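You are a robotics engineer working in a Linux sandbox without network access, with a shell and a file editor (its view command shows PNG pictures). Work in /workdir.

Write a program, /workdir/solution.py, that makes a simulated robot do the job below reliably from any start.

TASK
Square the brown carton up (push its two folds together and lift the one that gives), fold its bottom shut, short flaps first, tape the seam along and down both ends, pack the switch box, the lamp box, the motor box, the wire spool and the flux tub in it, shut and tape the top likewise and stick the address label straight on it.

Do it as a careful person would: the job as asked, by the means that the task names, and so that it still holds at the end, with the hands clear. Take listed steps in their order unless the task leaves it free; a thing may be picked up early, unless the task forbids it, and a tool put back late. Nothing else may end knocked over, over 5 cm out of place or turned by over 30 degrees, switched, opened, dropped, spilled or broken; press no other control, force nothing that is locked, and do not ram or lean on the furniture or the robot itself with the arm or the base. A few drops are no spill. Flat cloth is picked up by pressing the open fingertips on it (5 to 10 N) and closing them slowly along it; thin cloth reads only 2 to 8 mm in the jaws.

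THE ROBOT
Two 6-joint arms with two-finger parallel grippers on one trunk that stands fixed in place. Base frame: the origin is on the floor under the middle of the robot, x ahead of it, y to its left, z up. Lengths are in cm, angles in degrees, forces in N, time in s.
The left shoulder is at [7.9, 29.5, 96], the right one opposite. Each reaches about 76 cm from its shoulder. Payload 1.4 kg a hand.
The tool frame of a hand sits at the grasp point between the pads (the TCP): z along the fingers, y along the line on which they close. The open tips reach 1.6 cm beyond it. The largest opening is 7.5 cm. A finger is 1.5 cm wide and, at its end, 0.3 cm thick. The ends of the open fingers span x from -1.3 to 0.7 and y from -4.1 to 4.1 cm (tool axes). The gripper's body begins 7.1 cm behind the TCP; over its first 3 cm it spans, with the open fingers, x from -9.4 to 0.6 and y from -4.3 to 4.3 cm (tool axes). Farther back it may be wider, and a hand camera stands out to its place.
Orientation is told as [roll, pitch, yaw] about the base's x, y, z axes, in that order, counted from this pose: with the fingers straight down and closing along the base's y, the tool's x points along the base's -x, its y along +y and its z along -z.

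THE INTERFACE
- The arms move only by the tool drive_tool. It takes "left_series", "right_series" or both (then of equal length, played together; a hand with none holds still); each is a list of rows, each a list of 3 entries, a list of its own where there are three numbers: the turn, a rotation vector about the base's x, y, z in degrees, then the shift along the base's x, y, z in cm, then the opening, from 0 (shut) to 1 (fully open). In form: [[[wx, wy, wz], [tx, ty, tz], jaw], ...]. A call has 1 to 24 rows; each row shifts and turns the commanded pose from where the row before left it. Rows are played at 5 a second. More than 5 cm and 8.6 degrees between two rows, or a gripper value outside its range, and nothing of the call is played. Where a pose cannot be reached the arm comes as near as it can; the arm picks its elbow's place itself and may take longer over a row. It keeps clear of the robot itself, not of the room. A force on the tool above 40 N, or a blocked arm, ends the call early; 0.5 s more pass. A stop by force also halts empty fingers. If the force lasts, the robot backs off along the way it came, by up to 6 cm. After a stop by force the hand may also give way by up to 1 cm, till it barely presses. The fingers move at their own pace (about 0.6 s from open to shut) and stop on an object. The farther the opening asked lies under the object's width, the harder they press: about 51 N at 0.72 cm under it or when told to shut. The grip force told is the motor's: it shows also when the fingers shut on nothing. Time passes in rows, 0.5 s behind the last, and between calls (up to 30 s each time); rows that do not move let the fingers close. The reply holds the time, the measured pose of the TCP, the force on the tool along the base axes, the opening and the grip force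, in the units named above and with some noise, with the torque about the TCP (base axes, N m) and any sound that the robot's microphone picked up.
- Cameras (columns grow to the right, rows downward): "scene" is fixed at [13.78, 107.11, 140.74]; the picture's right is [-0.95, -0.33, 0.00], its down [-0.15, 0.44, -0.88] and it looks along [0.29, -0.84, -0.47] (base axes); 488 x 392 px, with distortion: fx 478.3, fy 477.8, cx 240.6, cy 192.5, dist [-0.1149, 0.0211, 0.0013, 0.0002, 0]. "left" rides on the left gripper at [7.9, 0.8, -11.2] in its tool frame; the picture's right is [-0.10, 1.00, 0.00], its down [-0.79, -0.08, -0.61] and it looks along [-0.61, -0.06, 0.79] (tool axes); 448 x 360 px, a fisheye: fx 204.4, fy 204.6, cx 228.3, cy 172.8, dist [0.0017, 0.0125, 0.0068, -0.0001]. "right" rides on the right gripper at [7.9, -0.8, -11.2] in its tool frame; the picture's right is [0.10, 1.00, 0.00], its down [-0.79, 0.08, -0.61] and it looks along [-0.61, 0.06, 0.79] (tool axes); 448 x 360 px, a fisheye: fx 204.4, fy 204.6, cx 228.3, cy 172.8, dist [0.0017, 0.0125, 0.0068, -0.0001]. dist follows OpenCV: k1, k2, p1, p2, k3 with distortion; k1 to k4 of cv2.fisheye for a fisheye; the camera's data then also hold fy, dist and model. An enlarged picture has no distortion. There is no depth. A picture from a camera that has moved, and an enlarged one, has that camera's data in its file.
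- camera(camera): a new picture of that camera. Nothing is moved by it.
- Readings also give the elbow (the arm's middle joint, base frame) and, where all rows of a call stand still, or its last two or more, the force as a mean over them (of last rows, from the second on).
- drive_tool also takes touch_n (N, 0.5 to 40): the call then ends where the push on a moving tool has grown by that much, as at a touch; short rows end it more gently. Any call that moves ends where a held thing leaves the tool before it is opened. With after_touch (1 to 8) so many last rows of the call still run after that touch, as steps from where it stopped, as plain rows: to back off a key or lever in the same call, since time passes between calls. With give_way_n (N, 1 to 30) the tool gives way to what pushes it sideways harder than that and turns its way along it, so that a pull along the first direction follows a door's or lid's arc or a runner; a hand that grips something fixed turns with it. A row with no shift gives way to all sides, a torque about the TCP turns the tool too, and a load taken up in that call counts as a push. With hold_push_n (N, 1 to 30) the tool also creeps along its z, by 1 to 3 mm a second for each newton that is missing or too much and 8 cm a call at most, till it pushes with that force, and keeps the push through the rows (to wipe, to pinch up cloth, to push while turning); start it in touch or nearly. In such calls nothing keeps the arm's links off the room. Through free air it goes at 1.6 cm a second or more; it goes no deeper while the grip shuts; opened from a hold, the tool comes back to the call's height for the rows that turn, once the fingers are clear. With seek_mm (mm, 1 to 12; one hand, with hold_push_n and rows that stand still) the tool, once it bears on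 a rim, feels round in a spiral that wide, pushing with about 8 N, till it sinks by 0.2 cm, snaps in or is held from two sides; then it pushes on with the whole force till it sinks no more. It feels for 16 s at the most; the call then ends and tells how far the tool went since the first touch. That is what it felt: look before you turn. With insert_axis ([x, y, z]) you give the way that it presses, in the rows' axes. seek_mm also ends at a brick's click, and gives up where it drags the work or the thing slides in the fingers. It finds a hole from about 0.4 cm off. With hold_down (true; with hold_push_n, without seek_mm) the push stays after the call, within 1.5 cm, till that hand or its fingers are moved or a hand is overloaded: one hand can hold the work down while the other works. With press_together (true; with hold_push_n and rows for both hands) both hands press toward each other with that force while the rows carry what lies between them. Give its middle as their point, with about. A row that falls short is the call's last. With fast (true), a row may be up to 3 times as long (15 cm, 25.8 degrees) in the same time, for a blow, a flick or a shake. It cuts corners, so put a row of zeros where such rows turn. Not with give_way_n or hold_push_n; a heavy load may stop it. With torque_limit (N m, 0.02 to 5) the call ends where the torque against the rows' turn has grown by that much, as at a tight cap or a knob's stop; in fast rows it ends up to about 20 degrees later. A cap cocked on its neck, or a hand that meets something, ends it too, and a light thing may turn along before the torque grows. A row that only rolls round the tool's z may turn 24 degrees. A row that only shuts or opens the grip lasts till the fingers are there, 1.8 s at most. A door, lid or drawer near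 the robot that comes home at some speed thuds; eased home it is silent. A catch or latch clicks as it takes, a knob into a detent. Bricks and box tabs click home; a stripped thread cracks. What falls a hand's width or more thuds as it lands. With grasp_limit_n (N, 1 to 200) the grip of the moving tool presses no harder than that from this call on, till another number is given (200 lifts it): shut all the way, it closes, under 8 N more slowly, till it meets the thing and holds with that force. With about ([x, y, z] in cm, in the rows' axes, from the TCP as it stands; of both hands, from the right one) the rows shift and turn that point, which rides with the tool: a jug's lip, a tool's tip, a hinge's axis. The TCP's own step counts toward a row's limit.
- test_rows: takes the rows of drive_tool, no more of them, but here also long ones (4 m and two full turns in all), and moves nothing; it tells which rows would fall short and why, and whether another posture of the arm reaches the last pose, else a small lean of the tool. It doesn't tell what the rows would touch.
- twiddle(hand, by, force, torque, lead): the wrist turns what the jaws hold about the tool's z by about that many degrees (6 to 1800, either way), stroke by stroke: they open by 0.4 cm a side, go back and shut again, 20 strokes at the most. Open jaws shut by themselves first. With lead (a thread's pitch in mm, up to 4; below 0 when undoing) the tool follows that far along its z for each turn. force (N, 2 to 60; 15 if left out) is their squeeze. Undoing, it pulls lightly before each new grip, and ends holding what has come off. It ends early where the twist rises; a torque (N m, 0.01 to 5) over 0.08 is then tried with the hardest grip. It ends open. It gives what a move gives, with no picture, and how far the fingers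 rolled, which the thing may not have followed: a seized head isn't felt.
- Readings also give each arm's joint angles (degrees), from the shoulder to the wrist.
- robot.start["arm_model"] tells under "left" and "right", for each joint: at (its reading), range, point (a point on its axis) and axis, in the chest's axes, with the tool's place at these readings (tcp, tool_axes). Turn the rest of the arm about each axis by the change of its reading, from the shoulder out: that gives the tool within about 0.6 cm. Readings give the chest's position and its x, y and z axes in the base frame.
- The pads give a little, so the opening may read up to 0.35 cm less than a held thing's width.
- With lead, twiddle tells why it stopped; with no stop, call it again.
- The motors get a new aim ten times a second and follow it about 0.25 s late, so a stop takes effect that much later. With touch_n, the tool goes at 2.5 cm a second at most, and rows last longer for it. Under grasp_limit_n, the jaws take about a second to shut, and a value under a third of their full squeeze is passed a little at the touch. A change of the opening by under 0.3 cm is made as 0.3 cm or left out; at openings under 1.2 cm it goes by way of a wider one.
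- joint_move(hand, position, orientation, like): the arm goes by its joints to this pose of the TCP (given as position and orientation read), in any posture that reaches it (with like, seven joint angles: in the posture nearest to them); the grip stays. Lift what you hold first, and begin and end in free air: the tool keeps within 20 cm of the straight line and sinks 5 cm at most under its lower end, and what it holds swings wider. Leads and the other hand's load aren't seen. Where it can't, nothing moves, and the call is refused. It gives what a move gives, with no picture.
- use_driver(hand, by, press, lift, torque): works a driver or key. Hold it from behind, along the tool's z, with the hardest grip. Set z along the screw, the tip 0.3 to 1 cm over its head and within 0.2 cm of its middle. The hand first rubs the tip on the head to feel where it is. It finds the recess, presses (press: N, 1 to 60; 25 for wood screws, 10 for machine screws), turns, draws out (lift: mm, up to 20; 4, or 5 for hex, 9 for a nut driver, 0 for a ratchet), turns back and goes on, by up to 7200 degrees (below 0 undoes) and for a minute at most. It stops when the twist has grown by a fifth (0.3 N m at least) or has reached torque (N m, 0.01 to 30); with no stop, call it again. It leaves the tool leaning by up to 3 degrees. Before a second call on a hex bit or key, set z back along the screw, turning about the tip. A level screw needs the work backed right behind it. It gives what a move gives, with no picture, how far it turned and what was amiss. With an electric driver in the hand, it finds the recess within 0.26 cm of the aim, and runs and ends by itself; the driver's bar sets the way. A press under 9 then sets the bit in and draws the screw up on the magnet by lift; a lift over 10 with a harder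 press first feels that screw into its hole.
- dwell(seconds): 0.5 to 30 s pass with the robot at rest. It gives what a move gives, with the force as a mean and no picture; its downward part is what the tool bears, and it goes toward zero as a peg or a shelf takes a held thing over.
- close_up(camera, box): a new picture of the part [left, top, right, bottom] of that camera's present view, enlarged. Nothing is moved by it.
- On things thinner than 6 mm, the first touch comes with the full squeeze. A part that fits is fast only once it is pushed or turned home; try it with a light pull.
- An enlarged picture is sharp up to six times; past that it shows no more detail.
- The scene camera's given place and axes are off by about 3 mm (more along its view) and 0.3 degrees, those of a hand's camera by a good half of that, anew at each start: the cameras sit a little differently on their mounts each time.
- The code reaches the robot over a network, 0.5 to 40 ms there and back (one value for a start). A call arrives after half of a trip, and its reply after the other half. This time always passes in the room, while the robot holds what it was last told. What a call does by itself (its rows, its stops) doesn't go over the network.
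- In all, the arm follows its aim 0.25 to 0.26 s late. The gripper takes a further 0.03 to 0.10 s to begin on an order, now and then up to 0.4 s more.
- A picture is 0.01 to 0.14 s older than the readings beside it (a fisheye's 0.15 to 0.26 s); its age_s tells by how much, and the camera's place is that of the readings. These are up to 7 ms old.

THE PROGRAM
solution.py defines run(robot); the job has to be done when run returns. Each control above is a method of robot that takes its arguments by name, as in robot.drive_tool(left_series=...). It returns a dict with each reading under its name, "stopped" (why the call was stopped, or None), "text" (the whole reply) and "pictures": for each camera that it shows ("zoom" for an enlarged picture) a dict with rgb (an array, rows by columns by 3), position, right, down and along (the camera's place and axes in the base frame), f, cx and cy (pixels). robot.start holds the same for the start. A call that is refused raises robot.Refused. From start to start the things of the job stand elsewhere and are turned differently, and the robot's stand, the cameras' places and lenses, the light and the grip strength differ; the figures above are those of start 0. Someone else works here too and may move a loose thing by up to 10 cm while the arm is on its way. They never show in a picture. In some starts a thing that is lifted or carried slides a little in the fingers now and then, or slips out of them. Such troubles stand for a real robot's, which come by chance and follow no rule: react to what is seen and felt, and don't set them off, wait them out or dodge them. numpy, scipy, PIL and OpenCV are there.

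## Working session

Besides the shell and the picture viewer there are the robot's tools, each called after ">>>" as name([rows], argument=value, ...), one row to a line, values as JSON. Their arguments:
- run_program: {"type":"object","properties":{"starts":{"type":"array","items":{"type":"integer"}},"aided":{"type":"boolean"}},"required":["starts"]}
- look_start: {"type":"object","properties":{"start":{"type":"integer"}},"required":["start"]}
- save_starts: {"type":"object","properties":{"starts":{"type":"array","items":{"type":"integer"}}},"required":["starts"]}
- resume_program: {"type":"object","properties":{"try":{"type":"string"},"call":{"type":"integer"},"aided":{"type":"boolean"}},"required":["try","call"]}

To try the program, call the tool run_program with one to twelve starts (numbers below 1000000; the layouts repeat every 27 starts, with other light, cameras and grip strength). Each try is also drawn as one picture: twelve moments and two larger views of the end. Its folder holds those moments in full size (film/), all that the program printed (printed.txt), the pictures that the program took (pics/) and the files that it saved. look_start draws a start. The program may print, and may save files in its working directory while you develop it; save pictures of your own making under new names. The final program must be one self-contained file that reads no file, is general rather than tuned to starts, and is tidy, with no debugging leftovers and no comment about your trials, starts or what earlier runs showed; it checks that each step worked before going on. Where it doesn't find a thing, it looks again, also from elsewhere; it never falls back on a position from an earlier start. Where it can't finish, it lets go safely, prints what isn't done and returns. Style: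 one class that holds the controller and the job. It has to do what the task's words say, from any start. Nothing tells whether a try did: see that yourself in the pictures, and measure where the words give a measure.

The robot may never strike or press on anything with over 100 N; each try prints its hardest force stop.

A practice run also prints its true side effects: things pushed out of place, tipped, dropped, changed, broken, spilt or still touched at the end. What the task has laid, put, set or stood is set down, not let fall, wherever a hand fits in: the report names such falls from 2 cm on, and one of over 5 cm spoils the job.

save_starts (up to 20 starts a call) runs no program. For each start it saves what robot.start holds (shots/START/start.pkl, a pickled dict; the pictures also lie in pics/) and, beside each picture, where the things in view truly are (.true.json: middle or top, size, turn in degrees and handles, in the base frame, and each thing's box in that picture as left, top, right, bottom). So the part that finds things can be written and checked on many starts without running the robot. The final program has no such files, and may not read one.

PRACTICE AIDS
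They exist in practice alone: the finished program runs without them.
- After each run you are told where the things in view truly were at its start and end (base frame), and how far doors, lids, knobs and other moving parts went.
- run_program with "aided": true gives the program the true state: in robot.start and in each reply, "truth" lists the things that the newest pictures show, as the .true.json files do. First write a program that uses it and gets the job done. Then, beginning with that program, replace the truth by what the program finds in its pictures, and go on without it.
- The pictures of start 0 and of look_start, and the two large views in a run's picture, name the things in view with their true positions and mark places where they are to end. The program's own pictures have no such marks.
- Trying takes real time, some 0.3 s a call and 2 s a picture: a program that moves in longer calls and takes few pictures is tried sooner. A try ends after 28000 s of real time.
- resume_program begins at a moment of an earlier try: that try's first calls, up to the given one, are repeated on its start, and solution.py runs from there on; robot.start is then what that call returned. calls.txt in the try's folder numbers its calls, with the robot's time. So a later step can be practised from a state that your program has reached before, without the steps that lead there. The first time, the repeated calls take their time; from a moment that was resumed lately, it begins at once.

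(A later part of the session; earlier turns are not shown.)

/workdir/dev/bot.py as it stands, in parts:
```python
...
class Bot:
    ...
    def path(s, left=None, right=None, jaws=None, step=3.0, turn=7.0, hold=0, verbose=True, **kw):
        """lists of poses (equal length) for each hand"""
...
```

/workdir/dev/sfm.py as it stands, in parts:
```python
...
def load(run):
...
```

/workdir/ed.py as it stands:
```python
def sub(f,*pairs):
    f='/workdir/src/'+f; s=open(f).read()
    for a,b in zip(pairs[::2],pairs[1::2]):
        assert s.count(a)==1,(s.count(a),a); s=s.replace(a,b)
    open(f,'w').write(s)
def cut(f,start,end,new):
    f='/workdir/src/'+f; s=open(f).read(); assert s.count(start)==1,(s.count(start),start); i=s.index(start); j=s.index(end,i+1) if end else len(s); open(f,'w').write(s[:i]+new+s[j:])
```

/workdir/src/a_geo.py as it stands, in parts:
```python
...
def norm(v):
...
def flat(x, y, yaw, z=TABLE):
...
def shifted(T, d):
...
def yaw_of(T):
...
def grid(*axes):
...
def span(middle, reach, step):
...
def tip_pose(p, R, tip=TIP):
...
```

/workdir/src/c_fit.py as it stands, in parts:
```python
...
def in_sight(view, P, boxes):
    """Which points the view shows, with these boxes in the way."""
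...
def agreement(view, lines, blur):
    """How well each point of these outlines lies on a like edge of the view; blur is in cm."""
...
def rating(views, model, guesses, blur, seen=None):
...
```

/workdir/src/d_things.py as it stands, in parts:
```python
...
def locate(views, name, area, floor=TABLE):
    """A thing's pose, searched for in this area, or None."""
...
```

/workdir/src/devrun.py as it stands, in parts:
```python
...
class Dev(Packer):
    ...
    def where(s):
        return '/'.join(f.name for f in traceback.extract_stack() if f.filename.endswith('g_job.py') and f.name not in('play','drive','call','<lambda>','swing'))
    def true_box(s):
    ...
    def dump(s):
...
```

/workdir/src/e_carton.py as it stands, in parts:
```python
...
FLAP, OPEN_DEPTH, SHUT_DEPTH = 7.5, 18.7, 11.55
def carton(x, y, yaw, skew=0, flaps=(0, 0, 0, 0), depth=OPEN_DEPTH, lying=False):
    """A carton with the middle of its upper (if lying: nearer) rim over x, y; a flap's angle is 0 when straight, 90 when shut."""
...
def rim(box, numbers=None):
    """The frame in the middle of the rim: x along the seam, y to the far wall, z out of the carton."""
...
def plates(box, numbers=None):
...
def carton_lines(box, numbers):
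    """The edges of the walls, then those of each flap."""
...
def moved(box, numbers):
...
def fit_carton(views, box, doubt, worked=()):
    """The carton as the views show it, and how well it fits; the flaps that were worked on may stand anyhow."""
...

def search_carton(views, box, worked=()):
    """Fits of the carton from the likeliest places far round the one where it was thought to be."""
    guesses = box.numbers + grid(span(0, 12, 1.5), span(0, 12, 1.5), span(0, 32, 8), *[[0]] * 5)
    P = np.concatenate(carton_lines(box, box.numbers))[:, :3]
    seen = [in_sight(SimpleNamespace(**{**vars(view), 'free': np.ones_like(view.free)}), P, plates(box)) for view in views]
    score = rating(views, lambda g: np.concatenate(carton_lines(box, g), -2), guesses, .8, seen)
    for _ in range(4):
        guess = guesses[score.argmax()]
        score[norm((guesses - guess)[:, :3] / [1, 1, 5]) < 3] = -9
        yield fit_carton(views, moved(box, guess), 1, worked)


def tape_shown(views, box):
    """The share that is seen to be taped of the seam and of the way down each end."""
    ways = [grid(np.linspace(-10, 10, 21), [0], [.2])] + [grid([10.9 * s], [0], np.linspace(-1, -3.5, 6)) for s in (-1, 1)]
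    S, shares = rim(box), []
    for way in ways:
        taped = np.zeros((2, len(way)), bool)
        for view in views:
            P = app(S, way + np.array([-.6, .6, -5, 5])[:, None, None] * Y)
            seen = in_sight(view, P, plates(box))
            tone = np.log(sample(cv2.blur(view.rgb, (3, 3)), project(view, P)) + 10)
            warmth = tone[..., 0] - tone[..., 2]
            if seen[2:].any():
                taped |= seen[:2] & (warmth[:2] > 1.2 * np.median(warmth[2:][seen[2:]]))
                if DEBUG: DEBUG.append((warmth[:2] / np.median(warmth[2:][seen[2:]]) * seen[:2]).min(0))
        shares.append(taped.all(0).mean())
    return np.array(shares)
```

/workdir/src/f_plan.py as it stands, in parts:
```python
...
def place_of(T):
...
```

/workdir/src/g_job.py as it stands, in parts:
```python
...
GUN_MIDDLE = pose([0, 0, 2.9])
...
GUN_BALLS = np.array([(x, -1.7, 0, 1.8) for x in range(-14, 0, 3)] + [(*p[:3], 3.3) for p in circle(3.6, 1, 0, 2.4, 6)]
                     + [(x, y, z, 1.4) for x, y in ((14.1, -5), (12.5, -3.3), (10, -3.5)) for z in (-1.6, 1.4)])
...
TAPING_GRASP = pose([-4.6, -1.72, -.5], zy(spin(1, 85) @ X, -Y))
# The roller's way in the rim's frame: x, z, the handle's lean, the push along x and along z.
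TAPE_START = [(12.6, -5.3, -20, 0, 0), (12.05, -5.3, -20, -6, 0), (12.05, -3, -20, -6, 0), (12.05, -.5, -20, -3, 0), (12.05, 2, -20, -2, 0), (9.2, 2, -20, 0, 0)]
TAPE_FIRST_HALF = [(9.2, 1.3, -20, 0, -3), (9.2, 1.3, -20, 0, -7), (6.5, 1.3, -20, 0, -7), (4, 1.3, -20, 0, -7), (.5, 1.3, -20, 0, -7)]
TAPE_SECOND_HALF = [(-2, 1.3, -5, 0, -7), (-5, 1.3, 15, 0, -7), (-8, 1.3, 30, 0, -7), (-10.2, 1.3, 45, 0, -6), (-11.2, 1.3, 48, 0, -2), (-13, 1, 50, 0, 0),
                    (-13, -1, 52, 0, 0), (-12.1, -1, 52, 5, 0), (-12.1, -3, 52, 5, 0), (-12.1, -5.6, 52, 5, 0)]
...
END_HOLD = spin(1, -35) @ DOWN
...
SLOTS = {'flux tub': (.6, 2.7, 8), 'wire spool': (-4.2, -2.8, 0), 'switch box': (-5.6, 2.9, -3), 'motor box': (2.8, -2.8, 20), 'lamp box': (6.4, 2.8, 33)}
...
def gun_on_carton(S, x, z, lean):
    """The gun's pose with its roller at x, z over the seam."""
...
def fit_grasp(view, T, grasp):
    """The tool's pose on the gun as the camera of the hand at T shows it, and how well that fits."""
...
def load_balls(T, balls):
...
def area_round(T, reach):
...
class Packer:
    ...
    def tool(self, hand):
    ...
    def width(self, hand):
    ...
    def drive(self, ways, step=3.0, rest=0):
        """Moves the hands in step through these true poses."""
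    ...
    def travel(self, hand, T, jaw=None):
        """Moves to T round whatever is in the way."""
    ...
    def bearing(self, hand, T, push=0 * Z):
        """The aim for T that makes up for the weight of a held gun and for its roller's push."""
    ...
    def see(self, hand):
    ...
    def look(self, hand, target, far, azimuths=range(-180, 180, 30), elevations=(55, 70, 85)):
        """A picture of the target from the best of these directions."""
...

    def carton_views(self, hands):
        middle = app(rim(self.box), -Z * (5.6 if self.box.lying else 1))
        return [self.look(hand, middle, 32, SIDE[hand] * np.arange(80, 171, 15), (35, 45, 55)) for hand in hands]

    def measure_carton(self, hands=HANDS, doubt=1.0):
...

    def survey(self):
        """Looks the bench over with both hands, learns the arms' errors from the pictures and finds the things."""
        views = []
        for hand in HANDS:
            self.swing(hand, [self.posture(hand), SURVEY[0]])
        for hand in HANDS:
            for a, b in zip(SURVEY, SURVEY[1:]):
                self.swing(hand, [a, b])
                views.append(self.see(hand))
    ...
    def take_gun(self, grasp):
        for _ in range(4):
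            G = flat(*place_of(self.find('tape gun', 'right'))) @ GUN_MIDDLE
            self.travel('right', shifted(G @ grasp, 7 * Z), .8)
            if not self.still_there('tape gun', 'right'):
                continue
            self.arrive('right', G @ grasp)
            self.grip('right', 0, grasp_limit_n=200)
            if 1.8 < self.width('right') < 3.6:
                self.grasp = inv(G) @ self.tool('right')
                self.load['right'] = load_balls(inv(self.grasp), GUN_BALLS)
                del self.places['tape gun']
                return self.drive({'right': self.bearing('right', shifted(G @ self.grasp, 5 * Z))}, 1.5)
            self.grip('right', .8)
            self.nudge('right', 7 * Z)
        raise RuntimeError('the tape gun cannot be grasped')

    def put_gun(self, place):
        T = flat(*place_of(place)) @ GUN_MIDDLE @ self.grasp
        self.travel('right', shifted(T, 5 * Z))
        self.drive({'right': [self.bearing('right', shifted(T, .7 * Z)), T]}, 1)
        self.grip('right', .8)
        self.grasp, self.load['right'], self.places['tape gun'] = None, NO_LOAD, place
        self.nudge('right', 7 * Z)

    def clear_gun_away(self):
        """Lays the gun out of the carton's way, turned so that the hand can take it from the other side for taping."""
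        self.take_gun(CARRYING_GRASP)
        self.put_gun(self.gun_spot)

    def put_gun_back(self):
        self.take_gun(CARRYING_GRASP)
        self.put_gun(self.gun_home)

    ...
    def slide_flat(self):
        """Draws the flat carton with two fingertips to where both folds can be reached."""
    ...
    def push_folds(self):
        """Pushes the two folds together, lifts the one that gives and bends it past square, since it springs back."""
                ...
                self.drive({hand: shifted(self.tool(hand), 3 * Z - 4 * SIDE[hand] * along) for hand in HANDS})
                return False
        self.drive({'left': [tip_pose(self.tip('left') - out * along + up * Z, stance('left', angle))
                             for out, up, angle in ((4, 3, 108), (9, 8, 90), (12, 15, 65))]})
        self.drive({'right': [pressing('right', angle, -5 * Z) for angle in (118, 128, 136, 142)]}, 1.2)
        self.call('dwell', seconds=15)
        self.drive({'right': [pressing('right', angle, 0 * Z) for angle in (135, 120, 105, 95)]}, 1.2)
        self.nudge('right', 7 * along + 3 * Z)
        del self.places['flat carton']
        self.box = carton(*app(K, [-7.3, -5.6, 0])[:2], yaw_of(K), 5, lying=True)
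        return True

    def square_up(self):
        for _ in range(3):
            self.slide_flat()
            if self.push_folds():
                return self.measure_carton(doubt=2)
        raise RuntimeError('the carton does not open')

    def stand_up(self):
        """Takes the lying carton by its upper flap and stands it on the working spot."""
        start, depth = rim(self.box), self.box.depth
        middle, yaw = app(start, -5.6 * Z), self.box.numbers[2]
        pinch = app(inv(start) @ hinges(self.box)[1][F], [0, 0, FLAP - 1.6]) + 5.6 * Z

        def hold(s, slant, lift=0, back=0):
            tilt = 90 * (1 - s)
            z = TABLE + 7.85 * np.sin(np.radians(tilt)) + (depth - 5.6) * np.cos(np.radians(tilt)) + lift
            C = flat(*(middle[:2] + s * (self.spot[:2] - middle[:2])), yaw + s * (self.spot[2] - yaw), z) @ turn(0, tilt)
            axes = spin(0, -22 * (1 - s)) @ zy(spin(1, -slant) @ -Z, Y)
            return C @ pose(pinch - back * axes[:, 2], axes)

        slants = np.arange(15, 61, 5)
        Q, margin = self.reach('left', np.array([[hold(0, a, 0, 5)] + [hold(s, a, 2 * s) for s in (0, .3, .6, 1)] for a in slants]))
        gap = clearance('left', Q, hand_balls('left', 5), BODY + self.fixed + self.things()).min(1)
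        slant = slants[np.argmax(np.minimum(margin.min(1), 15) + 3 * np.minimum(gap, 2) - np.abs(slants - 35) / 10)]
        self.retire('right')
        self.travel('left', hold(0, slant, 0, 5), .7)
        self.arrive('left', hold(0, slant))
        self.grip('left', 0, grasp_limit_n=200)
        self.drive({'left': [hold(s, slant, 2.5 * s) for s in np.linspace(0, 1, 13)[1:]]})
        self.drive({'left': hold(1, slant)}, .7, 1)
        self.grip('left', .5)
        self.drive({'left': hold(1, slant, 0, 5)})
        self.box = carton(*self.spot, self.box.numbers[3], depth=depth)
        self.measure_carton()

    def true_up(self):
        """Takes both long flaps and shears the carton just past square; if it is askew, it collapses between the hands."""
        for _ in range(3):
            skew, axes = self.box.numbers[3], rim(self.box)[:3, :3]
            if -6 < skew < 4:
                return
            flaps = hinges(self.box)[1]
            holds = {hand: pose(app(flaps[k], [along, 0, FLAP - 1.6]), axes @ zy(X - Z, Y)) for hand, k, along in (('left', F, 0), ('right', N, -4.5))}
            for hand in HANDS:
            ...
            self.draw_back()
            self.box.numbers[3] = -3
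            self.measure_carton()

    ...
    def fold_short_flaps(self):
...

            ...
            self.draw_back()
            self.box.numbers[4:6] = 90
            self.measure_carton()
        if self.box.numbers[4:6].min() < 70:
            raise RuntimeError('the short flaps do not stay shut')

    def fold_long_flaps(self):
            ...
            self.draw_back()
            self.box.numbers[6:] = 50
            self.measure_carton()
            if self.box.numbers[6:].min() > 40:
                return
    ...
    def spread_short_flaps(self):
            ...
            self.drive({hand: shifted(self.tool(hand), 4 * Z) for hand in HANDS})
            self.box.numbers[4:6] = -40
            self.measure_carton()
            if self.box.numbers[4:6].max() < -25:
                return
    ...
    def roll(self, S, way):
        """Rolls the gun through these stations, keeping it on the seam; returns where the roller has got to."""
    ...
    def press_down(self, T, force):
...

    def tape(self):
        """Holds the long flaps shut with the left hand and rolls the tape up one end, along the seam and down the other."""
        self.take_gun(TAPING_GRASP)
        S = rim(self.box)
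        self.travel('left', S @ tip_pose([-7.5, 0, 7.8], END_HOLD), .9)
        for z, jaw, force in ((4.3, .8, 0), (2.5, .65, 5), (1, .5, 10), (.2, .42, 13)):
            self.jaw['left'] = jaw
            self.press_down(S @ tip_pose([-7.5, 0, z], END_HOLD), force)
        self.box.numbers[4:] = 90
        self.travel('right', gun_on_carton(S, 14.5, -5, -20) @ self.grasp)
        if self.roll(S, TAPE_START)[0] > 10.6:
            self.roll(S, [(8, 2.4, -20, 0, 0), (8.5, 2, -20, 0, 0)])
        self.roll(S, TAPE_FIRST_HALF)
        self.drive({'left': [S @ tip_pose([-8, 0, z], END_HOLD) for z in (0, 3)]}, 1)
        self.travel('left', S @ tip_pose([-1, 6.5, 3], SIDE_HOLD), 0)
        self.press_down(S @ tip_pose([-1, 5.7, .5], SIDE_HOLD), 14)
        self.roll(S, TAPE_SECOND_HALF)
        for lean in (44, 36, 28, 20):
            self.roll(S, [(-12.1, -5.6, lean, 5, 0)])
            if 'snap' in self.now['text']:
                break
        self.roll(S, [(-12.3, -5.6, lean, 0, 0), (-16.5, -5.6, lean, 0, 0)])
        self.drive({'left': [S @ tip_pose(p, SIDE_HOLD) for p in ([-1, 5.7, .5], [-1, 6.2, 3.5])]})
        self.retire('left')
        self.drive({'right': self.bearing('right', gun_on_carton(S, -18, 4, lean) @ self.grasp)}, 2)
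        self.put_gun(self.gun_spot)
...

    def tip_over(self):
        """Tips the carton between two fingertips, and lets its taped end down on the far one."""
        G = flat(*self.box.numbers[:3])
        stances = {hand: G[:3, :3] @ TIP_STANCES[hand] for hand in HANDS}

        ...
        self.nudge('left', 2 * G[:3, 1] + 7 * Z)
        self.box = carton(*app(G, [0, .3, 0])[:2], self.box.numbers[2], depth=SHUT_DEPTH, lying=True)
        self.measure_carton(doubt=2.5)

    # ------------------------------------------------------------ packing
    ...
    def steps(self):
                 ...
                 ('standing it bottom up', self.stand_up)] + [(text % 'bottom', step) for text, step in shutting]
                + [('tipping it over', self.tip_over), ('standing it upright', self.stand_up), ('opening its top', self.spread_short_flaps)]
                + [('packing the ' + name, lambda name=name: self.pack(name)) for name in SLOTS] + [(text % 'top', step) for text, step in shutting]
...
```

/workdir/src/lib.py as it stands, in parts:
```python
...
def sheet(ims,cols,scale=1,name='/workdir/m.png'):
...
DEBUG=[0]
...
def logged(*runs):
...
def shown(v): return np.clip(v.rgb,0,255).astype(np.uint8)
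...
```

View /workdir/m.png

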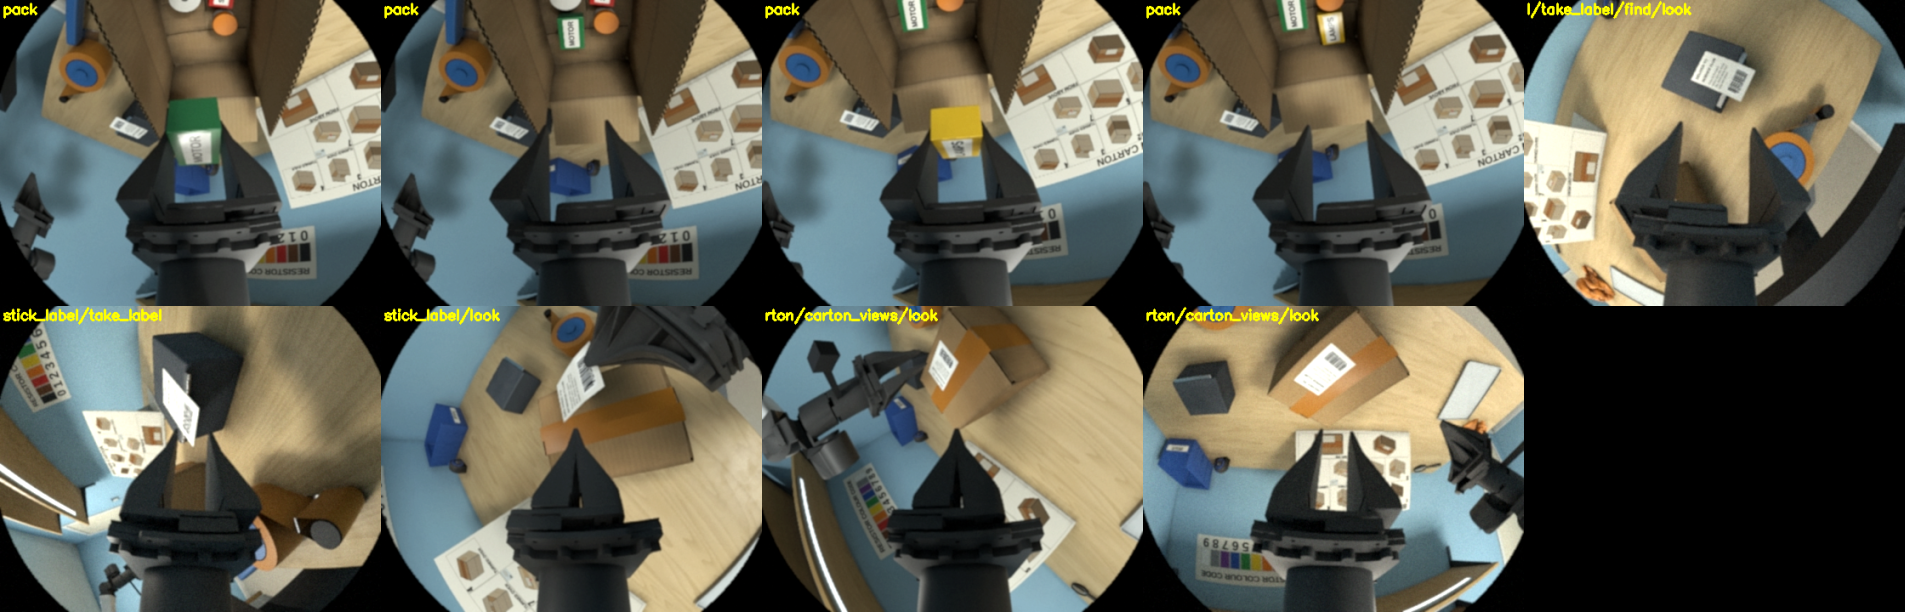

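```bash
cd /workdir; export OMP_NUM_THREADS=1 OPENBLAS_NUM_THREADS=1; cp -r src src_bak10; python - <<'E'
from ed import *
cut('e_carton.py','def search_carton','def tape_shown','''def search_carton(views, box, worked):
    """Fits of the carton from the likeliest places far round the one where it was thought to be."""
    guesses = box.numbers + grid(span(0, 12, 1.5), span(0, 12, 1.5), span(0, 32, 8), *[[0]] * 5)
    P = np.concatenate(carton_lines(box, box.numbers))[:, :3]
    score = rating(views, lambda g: np.concatenate(carton_lines(box, g), -2), guesses, .8, [in_sight(view, P, plates(box)) for view in views])
    for _ in range(3):
        guess = guesses[score.argmax()]
        score[norm((guesses - guess)[:, :3] / [1, 1, 5]) < 3] = -9
        yield fit_carton(views, moved(box, guess), 1, worked)[0]


def evidence(views, box):
    """How much more of this carton's outline the views show than chance would."""
    lines = np.concatenate(carton_lines(box, box.numbers))
    return sum(((agreement(view, lines, .1) - .25) * in_sight(view, lines[:, :3], plates(box))).sum() for view in views)


''')
sub('e_carton.py',"1.2 * np.median(warmth[2:][seen[2:]]))\n                if DEBUG: DEBUG.append((warmth[:2] / np.median(warmth[2:][seen[2:]]) * seen[:2]).min(0))","1.25 * np.median(warmth[2:][seen[2:]]))")
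cut('g_job.py','    def carton_views','    def survey','''    def measure_carton(self, worked=(), doubt=1.2, before=None):
        """Fits the carton to a picture from each hand and returns these; it may also have moved far, or have stayed as it was before."""
        for elevations in ((45, 55), (55, 65, 75), (35, 45), (55, 65)):
            middle = app(rim(self.box), -Z * (2 if self.box.lying else 4 if self.box.numbers[4:].min() > 80 else 1))
            views = [self.look(hand, middle, 37, azimuths, elevations) for hand, azimuths in zip(HANDS, (range(90, 151, 15), range(-105, -59, 15)))]
            box, score = fit_carton(views, self.box, doubt, worked)
            rival = max((fitted for guess in (self.box, before) if guess for fitted in search_carton(views, guess, worked)), key=lambda b: evidence(views, b))
            if DEBUG: DEBUG.append(('carton', score, evidence(views, box), evidence(views, rival), (rival.numbers - box.numbers).round(1)))
            if evidence(views, rival) > 1.25 * evidence(views, box) + 10:
                self.box, doubt = rival, 1.2
            elif score > .3:
                self.box = box
                return views
        raise RuntimeError('the carton is not to be seen')

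''')
sub('g_job.py','''                self.grasp = inv(G) @ self.tool('right')
                self.load['right'] = load_balls(inv(self.grasp), GUN_BALLS)
                del self.places['tape gun']
                return self.drive({'right': self.bearing('right', shifted(G @ self.grasp, 5 * Z))}, 1.5)
''','''                self.grasp = inv(G) @ self.tool('right')
                self.load['right'] = load_balls(inv(self.grasp), GUN_BALLS)
                del self.places['tape gun']
                self.drive({'right': self.bearing('right', shifted(G @ self.grasp, 5 * Z))}, 1.5)
                return self.check_gun()
''','''    def put_gun(self, place):
        T = flat(*place_of(place)) @ GUN_MIDDLE @ self.grasp
        self.travel('right', shifted(T, 5 * Z))
''','''    def check_gun(self):
        """Sees how the gun sits in the fingers, since it may turn in them."""
        if self.width('right') < 1.5:
            raise RuntimeError('the tape gun is lost')
        grasp, score = fit_grasp(self.see('right'), self.tool('right'), self.grasp)
        if score > .7:
            self.grasp, self.load['right'] = grasp, load_balls(inv(grasp), GUN_BALLS)

    def put_gun(self, place):
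        G = flat(*place_of(place)) @ GUN_MIDDLE
        self.travel('right', shifted(G @ self.grasp, 5 * Z))
        self.check_gun()
        T = G @ self.grasp
''',
'''        del self.places['flat carton']
        self.box = carton(*app(K, [-7.3, -5.6, 0])[:2], yaw_of(K), 5, lying=True)
        return True

    def square_up(self):
        for _ in range(3):
            self.slide_flat()
            if self.push_folds():
                return self.measure_carton(doubt=2)
        raise RuntimeError('the carton does not open')

    def stand_up(self):
        """Takes the lying carton by its upper flap and stands it on the working spot."""
        start, depth = rim(self.box), self.box.depth
''','''        self.box = carton(*app(K, [-7.3, -5.6, 0])[:2], yaw_of(K), -2, lying=True)
        return True

    def square_up(self):
        for _ in range(3):
            self.box = None
            self.slide_flat()
            if self.push_folds():
                self.measure_carton(doubt=2)
                del self.places['flat carton']
                return
        raise RuntimeError('the carton does not open')

    def stand_up(self):
        for _ in range(4):
            if not self.box.lying:
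                return
            self.raise_carton()
        raise RuntimeError('the carton does not stand')

    def raise_carton(self):
        """Takes the lying carton by its upper flap and stands it on the working spot."""
        before, start, depth = self.box, rim(self.box), self.box.depth
''','''        self.box = carton(*self.spot, self.box.numbers[3], depth=depth)
        self.measure_carton()
''','''        self.box = carton(*self.spot, 4.5 if depth == OPEN_DEPTH else before.numbers[3], depth=depth)
        self.measure_carton(before=before)
''','''            if -6 < skew < 4:''','''            if -6 < skew < 3:''',
'''            self.box.numbers[3] = -3
''','''            self.box.numbers[3] = -1
''','''            self.box.numbers[4:6] = 90
            self.measure_carton()
''','''            self.box.numbers[3:6] = 2 if self.box.depth == OPEN_DEPTH else self.box.numbers[3], 90, 90
            self.measure_carton((L, R))
''','''            self.box.numbers[6:] = 50
            self.measure_carton()
''','''            self.box.numbers[[2, 6, 7]] = self.box.numbers[2] + 4, 50, 50
            self.measure_carton((N, F), 1.5)
''','''            self.box.numbers[4:6] = -40
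            self.measure_carton()
''','''            self.box.numbers[4:6] = -40
            self.measure_carton((L, R))
''')
cut('g_job.py','    def tape(self):','        self.roll(S, TAPE_FIRST_HALF)','''    def tape(self):
        for _ in range(3):
            self.run_tape()
            shares = tape_shown(self.measure_carton((N, F)), self.box)
            if DEBUG: DEBUG.append(('tape', shares))
            if shares[0] > .85 and shares[1:].min() > .6 and self.box.numbers[6:].min() > 75:
                self.box.numbers[4:] = 90
                return
        raise RuntimeError('the tape does not hold')

    def run_tape(self):
        """Holds the long flaps shut with the left hand and rolls the tape up one end, along the seam and down the other."""
        self.take_gun(TAPING_GRASP)
        S = rim(self.box)
        self.travel('right', gun_on_carton(S, 15.5, -5, -20) @ self.grasp)
        self.check_gun()
        self.travel('left', S @ tip_pose([-7.5, 0, 7.8], END_HOLD), .9)
        for z, jaw, force in ((4.3, .8, 0), (2.5, .65, 5), (1, .5, 10), (.2, .42, 13)):
            self.jaw['left'] = jaw
            self.press_down(S @ tip_pose([-7.5, 0, z], END_HOLD), force)
        self.box.numbers[4:] = 90
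        if self.roll(S, TAPE_START)[0] > 10.6:
            self.roll(S, [(8, 2.4, -20, 0, 0), (8.5, 2, -20, 0, 0)])
        self.check_gun()
''')
sub('g_job.py','''        self.roll(S, TAPE_SECOND_HALF)
''','''        self.check_gun()
        self.roll(S, TAPE_SECOND_HALF)
''','''        self.put_gun(self.gun_spot)
        self.measure_carton()
        if self.box.numbers[6:].min() < 80:
            raise RuntimeError('the tape does not hold the flaps')
''','''        self.put_gun(self.gun_spot)
''','''TAPE_START = [(12.6,''','''TAPE_START = [(14, -5.3, -20, 0, 0), (12.6,''',
'''    def tip_over(self):
        """Tips the carton between two fingertips, and lets its taped end down on the far one."""
        G = flat(*self.box.numbers[:3])
''','''    def lay_down(self):
        for _ in range(4):
            if self.box.lying:
                return
            self.tip_over()
        raise RuntimeError('the carton does not tip over')

    def tip_over(self):
        """Tips the carton between two fingertips, and lets its taped end down on the far one."""
        before, G = self.box, flat(*self.box.numbers[:3])
''','''        self.box = carton(*app(G, [0, .3, 0])[:2], self.box.numbers[2], depth=SHUT_DEPTH, lying=True)
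        self.measure_carton(doubt=2.5)
''','''        self.box = carton(*app(G, [.5, -3, 0])[:2], before.numbers[2] + 2.5, -before.numbers[3], depth=SHUT_DEPTH, lying=True)
        self.measure_carton(doubt=2.5, before=before)
''',"('tipping it over', self.tip_over)","('tipping it over', self.lay_down)")
E
cat > t6.py <<'E'
import sys; sys.path.insert(0,'src')
from lib import *
D=logged('088_start2'); ims=[]
P=[d for d in D if d.where=='pack']
for d,name in zip(P[1::2],SLOTS):
    S=rim(d.box); T=flat(*app(S,[*SLOTS[name][:2],0])[:2],0,TABLE+.75); r=locate([d.view],name,area_round(T,7),T[2,3]); print(name,r is not None,DEBUG[-1][1:3],None if r is None else (app(inv(S),r[:3,3])[:2]-SLOTS[name][:2],r[2,3]), d.truth.get(name,{}).get('foot_top_z')); ims.append(shown(d.view))
d=[d for d in D if d.where=='stick_label/look'][0]; t=d.truth['address label']; print(d.tool['right'])
pickle.dump(d,open('lab.pkl','wb'))
for r in('0','2','3','13','20','25'):
    E=[d for d in logged('088_start'+r) if 'carton_views' in d.where and d.stage in(6,7)]; G=flat(*E[1].true_box.numbers[:3]); b=E[3].true_box or E[2].true_box; print(app(inv(G),[*b.numbers[:2],74]),b.numbers[2]-yaw_of(G))
sheet(ims,5,.8)
E
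python t6.py
```

```text
flux tub True (np.float64(1.1044959848281413), [np.float64(0.5302135443687439)]) (array([-0.39, -0.14]), np.float64(74.87039587901653)) [74.4, 78.2]
wire spool True (np.float64(1.3141347545650217), [np.float64(0.4602534294128418)]) (array([ 0.15, -0.16]), np.float64(74.88561476063846)) [74.7, 77.5]
switch box True (np.float64(0.9373005731117765), [np.float64(0.3882289160138521), np.float64(0.37716375116039724)]) (array([ 0.27, -0.07]), np.float64(74.8647855608063)) [74.7, 77.1]
motor box True (np.float64(1.137623401470343), [np.float64(0.2398817913872855), np.float64(0.7679614974902227)]) (array([-0.51, -0.09]), np.float64(74.7983353702755)) [74.3, 78.4]
lamp box True (np.float64(1.116140969090784), [np.float64(0.2668935333511659), np.float64(0.5214959233999252)]) (array([-0.09, -0.18]), np.float64(74.90835968331218)) [74.7, 77.3]
[[-0.29 -0.42  0.86 37.7 ]
 [-0.94  0.28 -0.18 -2.94]
 [-0.16 -0.87 -0.47 94.92]
 [ 0.    0.    0.    1.  ]]
[ 0.25 -3.57  0.  ] 2.157204198527438
[-0.02 -3.08  0.  ] 3.3551325467920243
[ 0.11 -2.67  0.  ] 3.634976832726622
[ 0.17 -3.59  0.  ] 2.6234855644802764
[ 0.16 -3.42  0.  ] 1.4513958232094595
[-0.01 -3.01  0.  ] 1.7258225842023975
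```

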